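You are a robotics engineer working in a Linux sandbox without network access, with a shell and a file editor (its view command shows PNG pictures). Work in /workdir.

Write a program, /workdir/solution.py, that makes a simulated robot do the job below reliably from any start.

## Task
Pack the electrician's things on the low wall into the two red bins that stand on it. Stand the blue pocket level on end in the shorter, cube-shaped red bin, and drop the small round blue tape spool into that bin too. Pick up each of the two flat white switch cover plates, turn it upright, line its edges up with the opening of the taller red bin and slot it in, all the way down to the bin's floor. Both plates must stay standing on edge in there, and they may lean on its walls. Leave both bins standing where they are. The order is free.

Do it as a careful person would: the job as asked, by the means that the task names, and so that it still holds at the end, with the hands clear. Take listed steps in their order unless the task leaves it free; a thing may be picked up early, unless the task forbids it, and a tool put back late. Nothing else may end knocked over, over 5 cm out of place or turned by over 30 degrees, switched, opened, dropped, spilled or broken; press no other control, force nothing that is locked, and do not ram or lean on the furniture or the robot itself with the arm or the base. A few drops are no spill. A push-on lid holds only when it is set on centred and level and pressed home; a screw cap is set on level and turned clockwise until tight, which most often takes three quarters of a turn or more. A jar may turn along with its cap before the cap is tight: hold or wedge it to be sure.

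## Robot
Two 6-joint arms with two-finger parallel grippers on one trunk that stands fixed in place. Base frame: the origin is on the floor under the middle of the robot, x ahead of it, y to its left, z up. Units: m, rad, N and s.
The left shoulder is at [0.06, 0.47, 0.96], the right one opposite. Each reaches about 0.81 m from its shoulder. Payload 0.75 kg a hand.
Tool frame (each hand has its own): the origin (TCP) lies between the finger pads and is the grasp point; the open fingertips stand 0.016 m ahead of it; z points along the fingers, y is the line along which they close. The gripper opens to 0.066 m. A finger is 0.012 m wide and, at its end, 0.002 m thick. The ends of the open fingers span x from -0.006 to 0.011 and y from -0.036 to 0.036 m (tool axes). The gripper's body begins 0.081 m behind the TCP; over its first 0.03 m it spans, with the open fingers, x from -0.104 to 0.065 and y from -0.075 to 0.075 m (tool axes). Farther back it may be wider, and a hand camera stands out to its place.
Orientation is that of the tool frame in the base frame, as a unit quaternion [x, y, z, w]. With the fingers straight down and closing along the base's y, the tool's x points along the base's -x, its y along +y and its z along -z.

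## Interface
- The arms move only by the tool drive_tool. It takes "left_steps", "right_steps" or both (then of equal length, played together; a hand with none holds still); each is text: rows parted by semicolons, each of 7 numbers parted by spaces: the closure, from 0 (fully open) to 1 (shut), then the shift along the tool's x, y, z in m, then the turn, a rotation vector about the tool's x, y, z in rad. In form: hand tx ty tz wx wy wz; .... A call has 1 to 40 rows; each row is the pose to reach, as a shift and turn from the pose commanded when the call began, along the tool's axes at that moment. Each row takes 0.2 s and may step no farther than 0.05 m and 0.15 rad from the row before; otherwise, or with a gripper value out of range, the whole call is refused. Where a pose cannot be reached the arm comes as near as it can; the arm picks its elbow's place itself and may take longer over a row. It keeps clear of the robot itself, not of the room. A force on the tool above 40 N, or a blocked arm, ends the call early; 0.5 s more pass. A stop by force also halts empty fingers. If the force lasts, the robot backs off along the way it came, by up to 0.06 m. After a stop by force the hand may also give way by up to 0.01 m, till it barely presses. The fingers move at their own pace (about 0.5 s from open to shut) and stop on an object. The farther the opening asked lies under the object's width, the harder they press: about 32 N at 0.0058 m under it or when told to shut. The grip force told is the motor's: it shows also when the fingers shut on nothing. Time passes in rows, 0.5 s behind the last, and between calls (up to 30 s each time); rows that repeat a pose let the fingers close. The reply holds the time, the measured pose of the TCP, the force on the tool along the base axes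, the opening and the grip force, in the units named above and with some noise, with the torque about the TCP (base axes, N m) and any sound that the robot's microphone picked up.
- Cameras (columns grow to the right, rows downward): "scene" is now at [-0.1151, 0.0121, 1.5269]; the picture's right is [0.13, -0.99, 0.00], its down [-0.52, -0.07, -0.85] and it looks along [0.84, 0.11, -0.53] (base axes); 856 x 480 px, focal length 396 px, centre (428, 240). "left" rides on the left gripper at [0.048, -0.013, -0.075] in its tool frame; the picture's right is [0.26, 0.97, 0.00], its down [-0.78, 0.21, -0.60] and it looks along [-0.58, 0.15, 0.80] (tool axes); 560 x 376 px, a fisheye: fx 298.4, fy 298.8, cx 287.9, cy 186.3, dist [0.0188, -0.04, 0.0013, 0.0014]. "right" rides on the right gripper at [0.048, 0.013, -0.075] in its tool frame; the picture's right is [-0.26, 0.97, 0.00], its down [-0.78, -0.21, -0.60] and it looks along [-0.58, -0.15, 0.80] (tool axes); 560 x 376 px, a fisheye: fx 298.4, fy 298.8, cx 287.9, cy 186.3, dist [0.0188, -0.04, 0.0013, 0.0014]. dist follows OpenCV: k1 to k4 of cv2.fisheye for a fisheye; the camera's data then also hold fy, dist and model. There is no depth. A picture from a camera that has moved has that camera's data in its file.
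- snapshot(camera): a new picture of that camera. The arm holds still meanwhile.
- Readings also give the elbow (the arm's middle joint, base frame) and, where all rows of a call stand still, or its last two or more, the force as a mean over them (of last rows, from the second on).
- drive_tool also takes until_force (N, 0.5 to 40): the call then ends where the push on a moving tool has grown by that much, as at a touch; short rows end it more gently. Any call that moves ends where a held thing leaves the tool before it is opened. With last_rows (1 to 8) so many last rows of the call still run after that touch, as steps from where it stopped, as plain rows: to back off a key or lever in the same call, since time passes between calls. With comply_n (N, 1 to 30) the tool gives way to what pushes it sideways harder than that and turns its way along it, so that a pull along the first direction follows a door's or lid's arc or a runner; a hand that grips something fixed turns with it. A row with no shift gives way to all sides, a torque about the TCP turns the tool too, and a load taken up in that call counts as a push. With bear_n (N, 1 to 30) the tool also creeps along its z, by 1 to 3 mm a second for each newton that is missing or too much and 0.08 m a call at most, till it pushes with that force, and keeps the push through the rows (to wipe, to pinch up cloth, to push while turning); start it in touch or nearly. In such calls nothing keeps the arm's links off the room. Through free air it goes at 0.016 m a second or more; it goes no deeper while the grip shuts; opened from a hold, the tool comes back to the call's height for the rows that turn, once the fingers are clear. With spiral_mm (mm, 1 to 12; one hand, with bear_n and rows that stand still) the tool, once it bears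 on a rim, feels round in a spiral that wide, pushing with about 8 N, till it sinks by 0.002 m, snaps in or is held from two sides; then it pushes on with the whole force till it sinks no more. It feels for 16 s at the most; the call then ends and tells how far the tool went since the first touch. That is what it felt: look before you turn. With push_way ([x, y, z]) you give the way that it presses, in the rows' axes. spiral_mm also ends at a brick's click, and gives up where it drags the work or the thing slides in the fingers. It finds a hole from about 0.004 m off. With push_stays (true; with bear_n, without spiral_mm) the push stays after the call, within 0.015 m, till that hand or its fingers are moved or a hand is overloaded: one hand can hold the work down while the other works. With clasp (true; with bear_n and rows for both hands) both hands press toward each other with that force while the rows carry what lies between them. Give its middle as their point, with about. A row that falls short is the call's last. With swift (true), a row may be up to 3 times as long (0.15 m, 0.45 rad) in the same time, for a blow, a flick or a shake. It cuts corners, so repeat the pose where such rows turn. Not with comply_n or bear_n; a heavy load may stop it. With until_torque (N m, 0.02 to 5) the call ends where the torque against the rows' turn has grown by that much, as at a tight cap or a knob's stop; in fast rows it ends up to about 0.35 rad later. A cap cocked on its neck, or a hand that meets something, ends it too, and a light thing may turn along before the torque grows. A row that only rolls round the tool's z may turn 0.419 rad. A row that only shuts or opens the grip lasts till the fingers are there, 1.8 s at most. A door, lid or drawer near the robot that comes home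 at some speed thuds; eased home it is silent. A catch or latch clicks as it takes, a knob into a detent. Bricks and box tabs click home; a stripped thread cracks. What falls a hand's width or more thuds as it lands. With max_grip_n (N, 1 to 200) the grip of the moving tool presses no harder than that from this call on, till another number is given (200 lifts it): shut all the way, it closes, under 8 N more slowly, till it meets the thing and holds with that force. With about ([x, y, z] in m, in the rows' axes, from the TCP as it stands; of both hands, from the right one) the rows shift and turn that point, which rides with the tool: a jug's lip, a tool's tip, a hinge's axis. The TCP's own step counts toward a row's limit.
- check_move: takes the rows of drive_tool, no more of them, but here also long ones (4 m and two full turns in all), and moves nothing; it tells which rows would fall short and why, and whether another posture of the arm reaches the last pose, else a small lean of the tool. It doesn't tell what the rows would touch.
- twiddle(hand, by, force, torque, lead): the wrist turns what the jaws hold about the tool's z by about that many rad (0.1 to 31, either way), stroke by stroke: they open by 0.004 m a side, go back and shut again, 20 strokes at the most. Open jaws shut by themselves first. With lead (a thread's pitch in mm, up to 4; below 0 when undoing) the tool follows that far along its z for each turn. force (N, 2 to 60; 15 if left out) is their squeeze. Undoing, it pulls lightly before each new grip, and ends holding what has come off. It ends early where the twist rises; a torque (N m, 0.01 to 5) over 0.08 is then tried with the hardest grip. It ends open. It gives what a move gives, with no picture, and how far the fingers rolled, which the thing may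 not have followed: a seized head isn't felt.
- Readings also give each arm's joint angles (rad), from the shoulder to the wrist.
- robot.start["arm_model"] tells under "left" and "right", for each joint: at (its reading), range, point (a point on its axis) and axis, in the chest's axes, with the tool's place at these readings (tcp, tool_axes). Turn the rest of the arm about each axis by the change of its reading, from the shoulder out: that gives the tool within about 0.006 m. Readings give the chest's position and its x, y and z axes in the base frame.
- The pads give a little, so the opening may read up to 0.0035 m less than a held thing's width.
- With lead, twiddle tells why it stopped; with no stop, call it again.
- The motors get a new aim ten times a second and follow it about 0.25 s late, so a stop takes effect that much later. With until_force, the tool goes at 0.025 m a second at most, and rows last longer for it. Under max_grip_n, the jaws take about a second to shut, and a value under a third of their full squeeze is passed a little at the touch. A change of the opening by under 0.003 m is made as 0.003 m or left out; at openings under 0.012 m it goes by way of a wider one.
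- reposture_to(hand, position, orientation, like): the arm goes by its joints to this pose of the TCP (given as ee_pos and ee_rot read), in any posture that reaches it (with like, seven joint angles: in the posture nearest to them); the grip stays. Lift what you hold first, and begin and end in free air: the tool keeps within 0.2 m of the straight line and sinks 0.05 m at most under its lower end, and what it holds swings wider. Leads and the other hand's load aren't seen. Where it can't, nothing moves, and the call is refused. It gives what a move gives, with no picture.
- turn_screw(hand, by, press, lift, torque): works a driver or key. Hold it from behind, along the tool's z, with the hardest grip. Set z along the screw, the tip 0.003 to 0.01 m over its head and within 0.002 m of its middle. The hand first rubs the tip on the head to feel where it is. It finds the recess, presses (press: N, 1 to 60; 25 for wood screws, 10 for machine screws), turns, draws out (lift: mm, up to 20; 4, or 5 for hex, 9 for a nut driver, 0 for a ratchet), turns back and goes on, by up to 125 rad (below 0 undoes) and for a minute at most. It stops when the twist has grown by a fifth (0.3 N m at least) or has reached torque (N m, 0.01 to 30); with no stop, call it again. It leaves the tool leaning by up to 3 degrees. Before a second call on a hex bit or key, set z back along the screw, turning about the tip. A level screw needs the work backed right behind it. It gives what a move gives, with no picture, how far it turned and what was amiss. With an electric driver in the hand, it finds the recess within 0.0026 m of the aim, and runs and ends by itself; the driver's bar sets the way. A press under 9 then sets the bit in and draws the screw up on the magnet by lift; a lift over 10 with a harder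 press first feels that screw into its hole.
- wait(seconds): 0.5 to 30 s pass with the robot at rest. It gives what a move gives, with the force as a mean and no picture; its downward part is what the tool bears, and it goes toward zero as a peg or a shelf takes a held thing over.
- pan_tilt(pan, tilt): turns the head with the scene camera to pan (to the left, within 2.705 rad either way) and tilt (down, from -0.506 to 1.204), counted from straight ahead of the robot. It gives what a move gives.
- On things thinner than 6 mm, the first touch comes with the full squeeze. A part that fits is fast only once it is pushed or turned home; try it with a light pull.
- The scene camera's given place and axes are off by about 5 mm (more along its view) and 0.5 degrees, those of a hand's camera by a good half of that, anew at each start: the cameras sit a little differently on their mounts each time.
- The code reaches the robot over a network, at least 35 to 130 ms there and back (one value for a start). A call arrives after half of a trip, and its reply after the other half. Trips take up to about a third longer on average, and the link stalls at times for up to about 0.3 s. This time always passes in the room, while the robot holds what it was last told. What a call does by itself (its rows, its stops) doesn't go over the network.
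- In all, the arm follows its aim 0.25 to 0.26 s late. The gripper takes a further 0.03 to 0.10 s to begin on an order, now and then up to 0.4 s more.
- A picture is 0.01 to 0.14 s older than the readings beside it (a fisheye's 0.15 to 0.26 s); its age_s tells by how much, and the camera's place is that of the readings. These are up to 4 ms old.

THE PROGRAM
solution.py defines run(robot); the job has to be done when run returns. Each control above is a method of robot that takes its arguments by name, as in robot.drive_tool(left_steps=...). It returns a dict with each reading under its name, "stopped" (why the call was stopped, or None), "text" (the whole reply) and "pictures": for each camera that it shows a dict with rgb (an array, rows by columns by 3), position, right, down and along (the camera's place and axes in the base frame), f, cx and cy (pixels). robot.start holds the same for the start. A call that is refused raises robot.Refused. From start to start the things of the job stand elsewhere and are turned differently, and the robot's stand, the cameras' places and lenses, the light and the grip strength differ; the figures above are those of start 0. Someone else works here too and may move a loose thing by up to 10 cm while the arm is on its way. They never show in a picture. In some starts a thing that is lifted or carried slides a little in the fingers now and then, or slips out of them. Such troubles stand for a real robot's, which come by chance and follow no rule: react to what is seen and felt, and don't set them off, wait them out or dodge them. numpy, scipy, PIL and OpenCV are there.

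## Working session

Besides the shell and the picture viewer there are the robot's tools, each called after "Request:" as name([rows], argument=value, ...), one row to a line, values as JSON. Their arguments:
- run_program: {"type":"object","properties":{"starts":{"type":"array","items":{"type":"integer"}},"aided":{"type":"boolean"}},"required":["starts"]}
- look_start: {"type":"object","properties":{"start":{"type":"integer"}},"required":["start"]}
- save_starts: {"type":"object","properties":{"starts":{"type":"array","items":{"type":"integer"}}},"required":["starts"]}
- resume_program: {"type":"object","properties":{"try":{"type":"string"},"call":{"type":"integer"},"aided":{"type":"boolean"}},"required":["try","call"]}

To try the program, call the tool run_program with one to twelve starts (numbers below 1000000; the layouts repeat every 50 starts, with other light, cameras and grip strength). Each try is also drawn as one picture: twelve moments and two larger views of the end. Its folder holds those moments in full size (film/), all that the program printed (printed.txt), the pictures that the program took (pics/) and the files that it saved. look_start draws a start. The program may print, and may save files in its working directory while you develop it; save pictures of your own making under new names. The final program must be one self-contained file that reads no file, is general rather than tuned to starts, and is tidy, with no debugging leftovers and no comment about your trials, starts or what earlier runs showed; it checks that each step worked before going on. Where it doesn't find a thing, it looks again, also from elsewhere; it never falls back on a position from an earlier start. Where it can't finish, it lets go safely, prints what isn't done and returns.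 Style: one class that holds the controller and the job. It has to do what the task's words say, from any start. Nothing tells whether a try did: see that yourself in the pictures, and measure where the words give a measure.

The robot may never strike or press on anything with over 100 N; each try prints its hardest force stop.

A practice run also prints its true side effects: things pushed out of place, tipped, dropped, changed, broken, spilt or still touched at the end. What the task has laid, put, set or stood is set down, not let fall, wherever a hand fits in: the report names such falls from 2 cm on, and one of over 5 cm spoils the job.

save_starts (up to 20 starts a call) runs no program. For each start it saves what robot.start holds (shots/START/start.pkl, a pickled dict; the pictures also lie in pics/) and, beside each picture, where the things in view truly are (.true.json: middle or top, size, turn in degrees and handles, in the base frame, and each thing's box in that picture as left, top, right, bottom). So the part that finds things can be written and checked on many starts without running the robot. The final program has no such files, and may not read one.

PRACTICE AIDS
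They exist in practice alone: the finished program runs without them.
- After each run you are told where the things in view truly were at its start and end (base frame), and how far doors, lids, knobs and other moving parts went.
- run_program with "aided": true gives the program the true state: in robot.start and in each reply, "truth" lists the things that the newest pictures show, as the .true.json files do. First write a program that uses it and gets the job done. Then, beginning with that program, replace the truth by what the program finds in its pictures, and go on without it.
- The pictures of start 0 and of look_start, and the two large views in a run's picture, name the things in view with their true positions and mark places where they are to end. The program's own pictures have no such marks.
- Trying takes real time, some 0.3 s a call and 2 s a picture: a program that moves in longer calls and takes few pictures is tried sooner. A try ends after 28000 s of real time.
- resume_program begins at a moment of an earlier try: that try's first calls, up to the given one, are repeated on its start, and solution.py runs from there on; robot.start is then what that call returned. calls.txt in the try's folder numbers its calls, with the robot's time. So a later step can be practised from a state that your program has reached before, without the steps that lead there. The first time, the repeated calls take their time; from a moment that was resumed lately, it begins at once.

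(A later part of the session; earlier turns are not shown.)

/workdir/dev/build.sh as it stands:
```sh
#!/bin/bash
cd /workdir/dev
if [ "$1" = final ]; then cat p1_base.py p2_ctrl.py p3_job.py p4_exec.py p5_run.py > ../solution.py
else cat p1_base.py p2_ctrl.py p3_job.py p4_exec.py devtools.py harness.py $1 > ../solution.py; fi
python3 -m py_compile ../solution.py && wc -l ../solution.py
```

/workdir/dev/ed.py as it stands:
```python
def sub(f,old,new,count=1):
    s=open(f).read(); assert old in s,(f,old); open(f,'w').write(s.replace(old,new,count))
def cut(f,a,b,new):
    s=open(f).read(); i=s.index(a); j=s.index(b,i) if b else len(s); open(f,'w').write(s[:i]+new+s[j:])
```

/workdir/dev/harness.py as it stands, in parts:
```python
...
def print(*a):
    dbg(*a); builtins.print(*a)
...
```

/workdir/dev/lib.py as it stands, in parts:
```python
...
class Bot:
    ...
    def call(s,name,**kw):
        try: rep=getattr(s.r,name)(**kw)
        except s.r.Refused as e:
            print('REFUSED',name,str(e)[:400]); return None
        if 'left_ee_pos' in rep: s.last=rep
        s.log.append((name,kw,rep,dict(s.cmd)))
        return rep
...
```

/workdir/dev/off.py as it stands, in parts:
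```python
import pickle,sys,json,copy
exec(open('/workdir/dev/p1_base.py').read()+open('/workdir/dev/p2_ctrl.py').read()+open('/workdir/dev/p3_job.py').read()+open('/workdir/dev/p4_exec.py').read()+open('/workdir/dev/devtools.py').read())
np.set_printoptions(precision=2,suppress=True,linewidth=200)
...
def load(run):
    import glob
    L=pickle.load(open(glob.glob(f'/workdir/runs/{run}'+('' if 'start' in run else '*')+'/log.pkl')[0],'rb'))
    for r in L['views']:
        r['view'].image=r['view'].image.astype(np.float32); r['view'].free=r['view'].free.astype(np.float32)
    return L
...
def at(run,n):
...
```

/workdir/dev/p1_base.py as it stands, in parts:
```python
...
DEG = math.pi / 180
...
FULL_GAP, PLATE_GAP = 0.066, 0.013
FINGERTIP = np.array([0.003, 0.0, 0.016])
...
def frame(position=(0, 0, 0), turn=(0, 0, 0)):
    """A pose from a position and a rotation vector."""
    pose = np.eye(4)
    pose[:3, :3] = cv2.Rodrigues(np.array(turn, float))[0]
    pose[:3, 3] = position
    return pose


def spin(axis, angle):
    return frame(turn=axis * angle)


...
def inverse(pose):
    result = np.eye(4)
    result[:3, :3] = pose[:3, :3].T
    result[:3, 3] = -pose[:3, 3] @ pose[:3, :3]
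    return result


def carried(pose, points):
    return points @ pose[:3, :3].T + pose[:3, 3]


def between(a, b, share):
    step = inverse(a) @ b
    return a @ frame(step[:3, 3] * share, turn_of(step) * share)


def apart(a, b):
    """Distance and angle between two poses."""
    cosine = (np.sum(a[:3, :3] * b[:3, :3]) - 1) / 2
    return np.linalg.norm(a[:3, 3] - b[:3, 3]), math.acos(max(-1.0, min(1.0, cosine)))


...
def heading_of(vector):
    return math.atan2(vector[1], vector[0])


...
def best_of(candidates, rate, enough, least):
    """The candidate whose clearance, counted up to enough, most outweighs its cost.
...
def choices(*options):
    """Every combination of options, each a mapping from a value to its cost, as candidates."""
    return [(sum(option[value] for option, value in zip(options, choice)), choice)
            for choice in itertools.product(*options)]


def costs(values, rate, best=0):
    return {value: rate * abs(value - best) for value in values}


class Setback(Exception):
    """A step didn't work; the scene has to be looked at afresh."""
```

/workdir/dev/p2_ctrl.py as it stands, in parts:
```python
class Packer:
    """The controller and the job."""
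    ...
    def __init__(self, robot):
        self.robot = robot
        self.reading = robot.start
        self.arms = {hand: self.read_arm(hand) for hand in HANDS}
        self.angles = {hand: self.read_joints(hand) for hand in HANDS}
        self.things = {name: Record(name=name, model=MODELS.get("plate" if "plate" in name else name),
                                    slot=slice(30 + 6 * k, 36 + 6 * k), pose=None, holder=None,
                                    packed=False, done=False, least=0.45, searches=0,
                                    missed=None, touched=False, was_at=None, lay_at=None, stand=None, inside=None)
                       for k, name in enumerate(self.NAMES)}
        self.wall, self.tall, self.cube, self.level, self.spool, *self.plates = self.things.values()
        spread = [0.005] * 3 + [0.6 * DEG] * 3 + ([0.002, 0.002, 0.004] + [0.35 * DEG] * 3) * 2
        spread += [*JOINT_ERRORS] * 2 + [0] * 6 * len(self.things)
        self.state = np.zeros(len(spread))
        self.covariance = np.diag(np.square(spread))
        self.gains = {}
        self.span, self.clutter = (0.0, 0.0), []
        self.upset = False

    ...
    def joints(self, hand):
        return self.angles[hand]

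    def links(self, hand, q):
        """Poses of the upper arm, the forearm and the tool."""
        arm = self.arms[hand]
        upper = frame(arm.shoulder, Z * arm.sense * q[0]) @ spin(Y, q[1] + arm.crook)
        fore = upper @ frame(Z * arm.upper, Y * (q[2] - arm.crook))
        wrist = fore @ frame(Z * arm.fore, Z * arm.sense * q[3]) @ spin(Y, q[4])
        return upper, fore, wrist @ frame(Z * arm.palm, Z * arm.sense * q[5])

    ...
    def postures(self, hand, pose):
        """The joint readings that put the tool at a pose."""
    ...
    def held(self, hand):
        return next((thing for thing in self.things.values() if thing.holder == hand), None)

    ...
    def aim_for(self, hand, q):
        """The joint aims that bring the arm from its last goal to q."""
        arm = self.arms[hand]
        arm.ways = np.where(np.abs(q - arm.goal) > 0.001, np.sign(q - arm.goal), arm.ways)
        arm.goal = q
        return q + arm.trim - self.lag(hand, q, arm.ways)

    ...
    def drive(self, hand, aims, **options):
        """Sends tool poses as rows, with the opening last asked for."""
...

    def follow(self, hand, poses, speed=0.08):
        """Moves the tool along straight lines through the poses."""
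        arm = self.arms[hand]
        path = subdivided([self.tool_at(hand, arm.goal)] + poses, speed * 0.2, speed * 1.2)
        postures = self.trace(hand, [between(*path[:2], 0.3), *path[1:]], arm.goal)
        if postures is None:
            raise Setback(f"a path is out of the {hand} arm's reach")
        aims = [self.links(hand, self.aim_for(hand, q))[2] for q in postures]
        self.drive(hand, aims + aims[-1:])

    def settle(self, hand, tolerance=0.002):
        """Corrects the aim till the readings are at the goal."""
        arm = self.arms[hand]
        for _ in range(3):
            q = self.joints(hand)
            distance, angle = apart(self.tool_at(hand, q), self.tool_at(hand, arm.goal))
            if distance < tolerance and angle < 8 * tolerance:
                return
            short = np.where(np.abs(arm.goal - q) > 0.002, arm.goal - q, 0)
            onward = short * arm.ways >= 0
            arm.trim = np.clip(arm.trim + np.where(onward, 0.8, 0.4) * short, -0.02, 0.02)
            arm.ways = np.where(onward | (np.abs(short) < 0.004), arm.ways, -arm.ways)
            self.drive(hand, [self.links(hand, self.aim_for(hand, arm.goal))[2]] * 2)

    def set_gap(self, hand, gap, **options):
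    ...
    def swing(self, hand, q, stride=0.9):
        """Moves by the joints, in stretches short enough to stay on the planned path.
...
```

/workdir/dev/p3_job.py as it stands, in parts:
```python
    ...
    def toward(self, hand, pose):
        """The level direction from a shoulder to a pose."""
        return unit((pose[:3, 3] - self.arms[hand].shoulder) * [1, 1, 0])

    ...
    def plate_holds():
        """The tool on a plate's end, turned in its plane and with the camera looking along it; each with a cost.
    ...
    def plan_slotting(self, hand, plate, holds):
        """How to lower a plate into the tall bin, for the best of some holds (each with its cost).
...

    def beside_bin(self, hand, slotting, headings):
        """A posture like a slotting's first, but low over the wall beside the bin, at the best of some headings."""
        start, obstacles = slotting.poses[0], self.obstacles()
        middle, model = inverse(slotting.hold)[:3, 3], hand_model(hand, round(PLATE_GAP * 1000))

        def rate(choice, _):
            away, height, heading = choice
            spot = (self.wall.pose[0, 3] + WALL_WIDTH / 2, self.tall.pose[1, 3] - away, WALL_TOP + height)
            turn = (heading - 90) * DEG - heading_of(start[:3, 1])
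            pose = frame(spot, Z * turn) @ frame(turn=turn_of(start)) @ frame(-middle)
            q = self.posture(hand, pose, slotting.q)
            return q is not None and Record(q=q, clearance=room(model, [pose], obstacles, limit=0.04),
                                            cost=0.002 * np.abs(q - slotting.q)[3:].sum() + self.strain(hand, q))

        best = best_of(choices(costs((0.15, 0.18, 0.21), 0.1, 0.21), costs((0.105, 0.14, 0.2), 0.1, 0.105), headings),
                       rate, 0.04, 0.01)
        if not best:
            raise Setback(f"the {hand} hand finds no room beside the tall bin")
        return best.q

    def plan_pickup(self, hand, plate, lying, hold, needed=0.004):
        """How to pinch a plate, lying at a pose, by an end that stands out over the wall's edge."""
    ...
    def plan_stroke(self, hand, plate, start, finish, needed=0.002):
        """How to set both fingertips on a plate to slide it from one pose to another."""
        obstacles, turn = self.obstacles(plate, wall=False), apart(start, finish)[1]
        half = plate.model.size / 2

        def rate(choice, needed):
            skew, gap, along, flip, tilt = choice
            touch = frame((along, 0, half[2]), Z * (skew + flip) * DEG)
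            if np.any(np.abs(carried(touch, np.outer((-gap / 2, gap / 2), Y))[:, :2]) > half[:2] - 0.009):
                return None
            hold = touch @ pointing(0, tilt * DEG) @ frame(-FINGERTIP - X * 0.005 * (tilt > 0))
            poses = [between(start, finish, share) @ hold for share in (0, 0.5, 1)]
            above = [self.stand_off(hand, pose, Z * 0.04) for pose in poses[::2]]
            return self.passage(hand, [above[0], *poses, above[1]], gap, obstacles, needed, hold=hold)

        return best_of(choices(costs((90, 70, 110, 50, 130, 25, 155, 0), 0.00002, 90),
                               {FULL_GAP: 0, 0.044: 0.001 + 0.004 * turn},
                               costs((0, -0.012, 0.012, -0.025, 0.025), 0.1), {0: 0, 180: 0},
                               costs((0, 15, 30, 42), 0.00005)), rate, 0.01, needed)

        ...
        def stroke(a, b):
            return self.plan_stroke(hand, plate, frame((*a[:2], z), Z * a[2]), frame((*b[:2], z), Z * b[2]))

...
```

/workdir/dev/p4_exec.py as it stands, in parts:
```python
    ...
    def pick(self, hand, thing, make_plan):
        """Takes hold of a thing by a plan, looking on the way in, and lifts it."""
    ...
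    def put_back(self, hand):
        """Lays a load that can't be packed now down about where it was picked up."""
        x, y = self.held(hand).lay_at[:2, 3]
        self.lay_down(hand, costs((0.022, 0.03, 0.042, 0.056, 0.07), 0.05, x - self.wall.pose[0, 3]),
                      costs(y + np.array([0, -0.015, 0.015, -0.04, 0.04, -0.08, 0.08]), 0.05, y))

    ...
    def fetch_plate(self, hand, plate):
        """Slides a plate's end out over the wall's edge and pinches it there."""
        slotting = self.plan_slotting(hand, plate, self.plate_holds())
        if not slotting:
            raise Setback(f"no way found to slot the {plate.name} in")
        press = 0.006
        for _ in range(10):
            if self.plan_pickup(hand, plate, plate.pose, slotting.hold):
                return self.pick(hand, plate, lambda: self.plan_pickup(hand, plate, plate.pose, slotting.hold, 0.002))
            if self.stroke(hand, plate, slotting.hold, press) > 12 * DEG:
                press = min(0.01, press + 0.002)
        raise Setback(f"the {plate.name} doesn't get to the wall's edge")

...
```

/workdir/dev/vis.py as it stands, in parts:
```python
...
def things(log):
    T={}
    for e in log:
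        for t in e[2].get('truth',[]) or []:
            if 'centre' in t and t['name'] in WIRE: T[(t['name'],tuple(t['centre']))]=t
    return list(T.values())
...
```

```bash
cd /workdir/dev; cp p[1-4]_*.py bak/; cat ed.py; cat > e5.py <<'E'
from ed import *
sub('p2_ctrl.py','''    def follow(self, hand, poses, speed=0.08):
        """Moves the tool along straight lines through the poses."""''','''    def glide(self, hand, postures):
        """Drives through postures that lie close together.

        In a nearly straight arm the joints' friction can read as a force that stops
        the call. The rest of the way is then gone by the joints.
        """
        arm = self.arms[hand]
        aims = [self.links(hand, self.aim_for(hand, q))[2] for q in postures]
        try:
            self.drive(hand, aims + aims[-1:])
        except Setback as setback:
            if "force" not in str(setback) or arm.goal[2] > arm.crook + 0.55:
                raise
            reached = np.argmin(np.abs(np.array(postures) - arm.goal).sum(1))
            for q in postures[reached + 1:] or postures[-1:]:
                self.swing(hand, q)

    def follow(self, hand, poses, speed=0.08):
        """Moves the tool along straight lines through the poses."""''')
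sub('p2_ctrl.py','''        aims = [self.links(hand, self.aim_for(hand, q))[2] for q in postures]
        self.drive(hand, aims + aims[-1:])

    def settle''','''        self.glide(hand, postures)

    def settle''')
sub('p2_ctrl.py','''            self.drive(hand, [self.links(hand, self.aim_for(hand, arm.goal))[2]] * 2)
''','''            self.glide(hand, [arm.goal])
''')
sub('p3_job.py','''        """How to set both fingertips on a plate to slide it from one pose to another."""
        obstacles, turn = self.obstacles(plate, wall=False), apart(start, finish)[1]
        half = plate.model.size / 2
''','''        """How to set both fingertips on a plate to slide it from one pose to another.

        To turn it both have to bear on it, which they do best in line with the arm, where the wrist gives.
        """
        obstacles, turn = self.obstacles(plate, wall=False), apart(start, finish)[1]
        half = plate.model.size / 2
        askew = heading_of(between(start, finish, 0.5)[:3, 1]) - heading_of(self.toward(hand, start))
        skews = {skew: cost + 0.004 * turn * math.sin(askew + skew * DEG) ** 2
                 for skew, cost in costs((90, 70, 110, 50, 130, 25, 155, 0), 0.00002, 90).items()}
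''')
sub('p3_job.py','''        return best_of(choices(costs((90, 70, 110, 50, 130, 25, 155, 0), 0.00002, 90),
                               {FULL_GAP: 0, 0.044: 0.001 + 0.004 * turn},
''','''        return best_of(choices(skews, {FULL_GAP: 0, 0.044: 0.001 + 0.004 * turn},
''')
sub('p3_job.py','''    def beside_bin(self''','''    def plan_hold(self, hand, plate):
        """The best hold for slotting a plate in; where there is a choice, one that may come out a little askew."""
        holds, best = self.plate_holds(), None
        while plan := self.plan_slotting(hand, plate, holds):
            if all(self.plan_slotting(hand, plate, [(0, plan.hold @ spin(Y, skew * DEG))]) for skew in (-5, 5)):
                return plan.hold
            best, holds = best or plan, [(cost, hold) for cost, hold in holds if hold is not plan.hold]
        if not best:
            raise Setback(f"no way found to slot the {plate.name} in")
        return best.hold

    def beside_bin(self''')
sub('p4_exec.py','''        slotting = self.plan_slotting(hand, plate, self.plate_holds())
        if not slotting:
            raise Setback(f"no way found to slot the {plate.name} in")
        press = 0.006
        for _ in range(10):
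            if self.plan_pickup(hand, plate, plate.pose, slotting.hold):
                return self.pick(hand, plate, lambda: self.plan_pickup(hand, plate, plate.pose, slotting.hold, 0.002))
            if self.stroke(hand, plate, slotting.hold, press) > 12 * DEG:''','''        hold, press = self.plan_hold(hand, plate), 0.006
        for _ in range(10):
            if self.plan_pickup(hand, plate, plate.pose, hold):
                return self.pick(hand, plate, lambda: self.plan_pickup(hand, plate, plate.pose, hold, 0.002))
            if self.stroke(hand, plate, hold, press) > 12 * DEG:''')
E
python3 e5.py; cat > t62.py <<'E'
import glob,re,time
exec(open('off.py').read())
seen=set()
for d in sorted(glob.glob('../runs/03[3-6]*'),reverse=True):
    lay=int(d.split('start')[1])%50
    if lay in seen or lay%2!=int(sys.argv[1]): continue
    seen.add(lay)
    txt=open(d+'/debug.txt').read().split('\n'); L=load(d[8:]); got=set(); n=0
    for l in txt:
        if m:=re.match(r' v(\d+)',l): n=int(m.group(1))
        m=re.match(r'  PLAN (first|second) plate',l)
        if m and m.group(1) not in got:
            got.add(m.group(1)); P,v=at(L,n+1); t=P.things[m.group(1)+' plate']
            H=P.plate_holds(); t0=time.time(); a=P.plan_slotting('right',t,H); t1=time.time()
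            h=P.plan_hold('right',t); t2=time.time(); b=P.plan_slotting('right',t,[(0,h)])
            f=lambda p:'hold %3.0f cl %.1f drop %2.0f'%(heading_of(p.hold[:3,2])/DEG,p.clearance*1e3,(p.path[-1][2,3]+.0065)*1e3)
            print(lay,len(got),f(a),'%.1fs'%(t1-t0),'' if np.allclose(a.hold,h) else '→ '+f(b),'%.1fs'%(t2-t1),flush=True)
E
export OMP_NUM_THREADS=1; python3 t62.py 0 > /tmp/a.txt 2>&1 & OMP_NUM_THREADS=1 python3 t62.py 1 > /tmp/b.txt 2>&1; wait; sort -n /tmp/a.txt /tmp/b.txt
```

```text
def sub(f,old,new,count=1):
    s=open(f).read(); assert old in s,(f,old); open(f,'w').write(s.replace(old,new,count))
def cut(f,a,b,new):
    s=open(f).read(); i=s.index(a); j=s.index(b,i) if b else len(s); open(f,'w').write(s[:i]+new+s[j:])
0 1 hold  30 cl 2.6 drop  1 1.2s  2.7s
0 2 hold  45 cl 3.2 drop 21 2.3s  3.7s
1 1 hold  45 cl 4.3 drop 16 1.6s  2.5s
1 2 hold  45 cl 5.1 drop 26 1.8s  3.2s
2 1 hold  30 cl 7.2 drop  1 0.3s  0.6s
2 2 hold  30 cl 6.0 drop 26 2.1s  3.8s
3 1 hold  30 cl 6.6 drop  1 0.3s  0.9s
3 2 hold  45 cl 5.1 drop 26 2.1s  3.0s
4 1 hold  15 cl 7.8 drop  1 0.5s  0.8s
4 2 hold  30 cl 5.5 drop 21 2.5s  4.1s
5 1 hold  30 cl 2.7 drop  1 1.8s  3.3s
5 2 hold  45 cl 3.8 drop 21 2.7s  4.6s
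6 1 hold  30 cl 6.7 drop  1 0.2s  0.8s
6 2 hold  45 cl 5.7 drop 26 1.5s  2.5s
7 1 hold  30 cl 7.2 drop  1 0.2s  0.6s
7 2 hold  45 cl 5.7 drop 26 1.9s  3.1s
8 1 hold  45 cl 4.3 drop 16 1.1s  2.2s
8 2 hold  60 cl 5.1 drop 32 1.3s  2.5s
9 1 hold  30 cl 7.2 drop  1 0.3s  0.7s
9 2 hold  30 cl 4.7 drop 21 1.1s  2.8s
10 1 hold  30 cl 5.9 drop  1 0.4s  1.0s
10 2 hold  45 cl 5.7 drop 26 1.7s  2.8s
11 1 hold  45 cl 4.5 drop 11 0.4s  0.8s
11 2 hold  45 cl 5.1 drop 26 1.6s  2.5s
12 1 hold  45 cl 2.0 drop 11 0.9s  1.7s
12 2 hold  45 cl 1.7 drop 21 2.6s  5.8s
13 1 hold  30 cl 7.2 drop  1 0.2s  0.7s
13 2 hold  30 cl 4.7 drop 21 1.3s  2.8s
14 1 hold  45 cl 2.0 drop 11 0.8s  2.1s
14 2 hold  45 cl 1.7 drop 21 2.3s  4.6s
15 1 hold  45 cl 4.5 drop 11 0.7s  1.2s
15 2 hold  60 cl 5.1 drop 32 1.8s  2.8s
16 1 hold  30 cl 6.6 drop  1 0.4s  1.2s
16 2 hold  45 cl 5.7 drop 26 1.9s  3.0s
17 1 hold  30 cl 7.2 drop  1 0.2s  0.4s
17 2 hold  30 cl 6.5 drop 26 1.4s  2.6s
18 1 hold  30 cl 5.5 drop  1 0.4s → hold  45 cl 4.5 drop 11 1.1s
18 2 hold  45 cl 5.7 drop 26 1.0s  2.3s
19 1 hold  30 cl 7.2 drop  1 0.4s  0.7s
19 2 hold  45 cl 5.7 drop 26 1.5s  2.4s
20 1 hold  30 cl 1.6 drop  1 1.5s → hold  45 cl 2.2 drop 11 3.7s
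20 2 hold  45 cl 3.6 drop 21 2.3s  3.5s
21 1 hold  30 cl 7.3 drop  1 0.9s  1.9s
21 2 hold  45 cl 5.7 drop 26 2.8s  3.8s
22 1 hold  30 cl 2.7 drop  1 1.5s  3.0s
22 2 hold  30 cl 2.7 drop  1 1.7s  3.5s
23 1 hold  15 cl 7.2 drop  1 0.3s  0.6s
23 2 hold  15 cl 4.2 drop 11 2.2s  3.4s
24 1 hold  30 cl 7.3 drop  1 0.7s  1.6s
24 2 hold  15 cl 4.3 drop 11 2.6s  4.2s
25 1 hold  30 cl 7.3 drop  1 0.8s  1.9s
25 2 hold  45 cl 5.7 drop 26 2.9s  4.3s
26 1 hold  45 cl 2.2 drop 11 1.1s  2.0s
26 2 hold  45 cl 3.6 drop 21 1.2s  2.9s
27 1 hold  45 cl 4.5 drop 11 0.3s → hold  60 cl 5.9 drop 32 1.3s
27 2 hold  55 cl 5.3 drop 32 1.9s  3.0s
28 1 hold  55 cl 2.8 drop 32 0.5s  1.0s
28 2 hold  55 cl 2.4 drop 32 1.7s  3.2s
29 1 hold  45 cl 3.0 drop 16 1.1s  2.2s
29 2 hold  45 cl 1.6 drop 21 4.2s  7.1s
```

```bash
cd /workdir/dev; cat > t63.py <<'E'
import glob,re,time
exec(open('off.py').read())
H=Packer.plate_holds()
def par(h): return np.array([heading_of(h[:3,2])/DEG,*(carried(h,FINGERTIP)[:2]*1e3+[57,0])])
E=[]
for d in sorted(glob.glob('../runs/03[3-6]*'),reverse=True):
    txt=open(d+'/debug.txt').read().split('\n'); L=load(d[8:]); n=0; out=[]; fresh=True
    for l in txt:
        if m:=re.match(r' v(\d+)',l): n=int(m.group(1))
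        if 'gap 0.000' in l: fresh=True
        if fresh and re.match(r'  PLAN tall bin',l):
            fresh=False
            P,v=at(L,n+1); t=P.held('right')
            if t is None: continue
            p=par(inverse(t.pose)); k=min(range(8),key=lambda k:np.abs(par(H[k][1])-p).sum()); e=p-par(H[k][1]); E.append(e)
            out.append('k%d %+.0f° d%+.0f b%+.0f%s'%(k,*e,' NONE' if 'None' in l else ''))
    print(d[8:],' | '.join(out))
print(np.percentile(E,[10,25,50,75,90],axis=0))
E
python3 t63.py
```

```text
036_start173 k1 -1° d-2 b+1 | k1 -1° d-2 b-1
036_start172 k2 -7° d-12 b+1 NONE | k2 -4° d-5 b-0 | k2 -4° d-4 b+8 | k2 +1° d-4 b+2 | k2 -1° d-4 b+0 | k3 -9° d-5 b-1
036_start171 k2 -0° d+1 b+1 | k3 +0° d+2 b-1
036_start170 k2 +5° d-14 b-1 | k3 -0° d-1 b+1
036_start169 k2 -5° d-4 b+1 | k3 -0° d-1 b-4
036_start168 k2 -0° d+1 b-3 | k3 -1° d+0 b-0
036_start167 k2 +1° d-1 b-7 | k2 +0° d+1 b-0
036_start166 k2 -1° d-2 b-1 | k3 -0° d-4 b-3
036_start164 k3 +0° d-3 b+1 | k3 +0° d-2 b+1
036_start163 k2 -3° d+5 b+8 | k2 -5° d-3 b+1
036_start162 k3 +0° d-2 b-1 | k3 +0° d-1 b-2
036_start151 k3 +1° d-3 b-2 | k3 -1° d+4 b-2
035_start161 k3 +1° d-1 b+1 | k3 +0° d-2 b+4
035_start160 k2 -1° d-0 b+2 | k2 -6° d-2 b+6 | k3 +1° d-2 b+2
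035_start159 k2 -4° d-5 b-1 | k2 +0° d+2 b+1
035_start158 k3 -1° d-0 b+2 | k4 -0° d+1 b+0
035_start157 k2 -1° d-1 b+1 | k3 +0° d-2 b+0
035_start156 k2 -2° d-0 b-2 | k3 -0° d+0 b-1
035_start155 k2 -1° d-3 b-0 | k3 -3° d-5 b+5
035_start154 k1 -0° d+1 b-2 | k2 -4° d-0 b+0
035_start153 k2 +0° d-2 b-0 | k3 -0° d+2 b+0
035_start152 k2 -5° d-3 b-3 | k2 +0° d-1 b-1
035_start151 k3 +1° d-2 b-2 | k3 -0° d-1 b-1
035_start150 k2 -0° d+0 b-2 | k3 +0° d-2 b+2
034_start70 k2 -1° d-4 b-4 | k3 +1° d-5 b+6
034_start27 k3 -1° d-1 b-3 | k5 -1° d-1 b-2
034_start165 k3 +0° d-0 b+0 | k4 -0° d-1 b-1
034_start129 k3 -1° d+4 b-2 | k3 -1° d+1 b-3
034_start124 k2 +1° d+2 b+2 | k1 +1° d-2 b-1
034_start123 k1 -2° d-0 b+0 | k2 -4° d+2 b+3
033_start27 k3 -0° d-2 b-1 | k5 -2° d+1 b-5
033_start128 k6 +0° d+2 b+2 | k6 +1° d+1 b-0
033_start126 k3 -1° d+1 b-0 | k3 +0° d-0 b-7
033_start125 k2 -0° d+1 b+1 | k3 -1° d-1 b-1
033_start124 
033_start123 
033_start120 k2 +0° d-4 b+4 | k3 -1° d-12 b+2
033_start116 k2 -2° d-6 b+1 | k3 -4° d-6 b+2
033_start115 k3 +1° d-0 b-2 | k3 +3° d+1 b-2
033_start109 k2 -2° d-0 b-1 | k2 +1° d+0 b+2
[[-4.05 -4.83 -2.8 ]
 [-1.18 -2.8  -1.6 ]
 [-0.34 -1.14 -0.1 ]
 [ 0.17  0.4   1.41]
 [ 0.65  1.61  2.44]]
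```

```bash
cd /workdir/dev; cat > e5.py <<'E'
from ed import *
sub('p3_job.py','''        """The best hold for slotting a plate in; where there is a choice, one that may come out a little askew."""''','''        """The best hold for slotting a plate in; where there is a choice, one that allows for a little slide."""''')
sub('p3_job.py','''            if all(self.plan_slotting(hand, plate, [(0, plan.hold @ spin(Y, skew * DEG))]) for skew in (-5, 5)):
''','''            if self.plan_slotting(hand, plate, [(0, frame(-X * 0.004) @ plan.hold @ spin(Y, -4 * DEG))]):
''')
E
python3 e5.py; python3 - <<'E'
exec(open('off.py').read())
h=Packer.plate_holds()[2][1]
def par(h): return np.array([heading_of(h[:3,2])/DEG,*(carried(h,FINGERTIP)[:2]*1e3+[57,0])])
print(par(h),par(frame(-X * 0.004) @ h @ spin(Y, -4 * DEG)),par(frame(-X * 0.004) @ h @ spin(Y, 4 * DEG)))
E
```

```text
[30. 15. 16.] [26.   11.71 15.11] [34.   10.23 16.84]
```

```bash
cd /workdir/dev; export OMP_NUM_THREADS=1; python3 t62.py 0 > /tmp/a.txt 2>&1 & OMP_NUM_THREADS=1 python3 t62.py 1 > /tmp/b.txt 2>&1; wait; sort -n /tmp/a.txt /tmp/b.txt | grep -E "→|Err|^22"
```

```text
18 1 hold  30 cl 5.5 drop  1 0.4s → hold  45 cl 4.5 drop 11 0.9s
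22 1 hold  30 cl 2.7 drop  1 1.6s  2.3s
22 2 hold  30 cl 2.7 drop  1 1.7s  2.4s
27 1 hold  45 cl 4.5 drop 11 0.3s → hold  60 cl 5.9 drop 32 1.0s
```

```bash
cd /workdir/dev; cat > e5.py <<'E'
from ed import *
cut('p3_job.py','    def plan_hold(self','    def beside_bin(self','')
sub('p4_exec.py','''        hold, press = self.plan_hold(hand, plate), 0.006
        for _ in range(10):
            if self.plan_pickup(hand, plate, plate.pose, hold):
                return self.pick(hand, plate, lambda: self.plan_pickup(hand, plate, plate.pose, hold, 0.002))
            if self.stroke(hand, plate, hold, press) > 12 * DEG:''','''        slotting = self.plan_slotting(hand, plate, self.holds)
        if not slotting:
            raise Setback(f"no way found to slot the {plate.name} in")
        plate.hold, press = slotting.hold, 0.006
        for _ in range(10):
            if self.plan_pickup(hand, plate, plate.pose, plate.hold):
                return self.pick(hand, plate, lambda: self.plan_pickup(hand, plate, plate.pose, plate.hold, 0.002))
            if self.stroke(hand, plate, plate.hold, press) > 12 * DEG:''')
sub('p4_exec.py','''        if not slotting:
            self.put_back(hand)
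''','''        if not slotting:
            self.holds = [(cost + 0.003 * (hold is plate.hold), hold) for cost, hold in self.holds]
            self.put_back(hand)
''')
sub('p2_ctrl.py','''                                    packed=False, done=False, least=0.45, searches=0,
                                    missed=None, touched=False, was_at=None, lay_at=None, stand=None, inside=None)''','''                                    packed=False, done=False, least=0.45, searches=0, missed=None, touched=False,
                                    was_at=None, lay_at=None, hold=None, stand=None, inside=None)''')
sub('p2_ctrl.py','''        self.gains = {}
''','''        self.gains, self.holds = {}, self.plate_holds()
''')
E
python3 e5.py; ./build.sh x4.py; awk 'length>120' p1_base.py p2_ctrl.py p3_job.py p4_exec.py
```

```text
2148 ../solution.py
```

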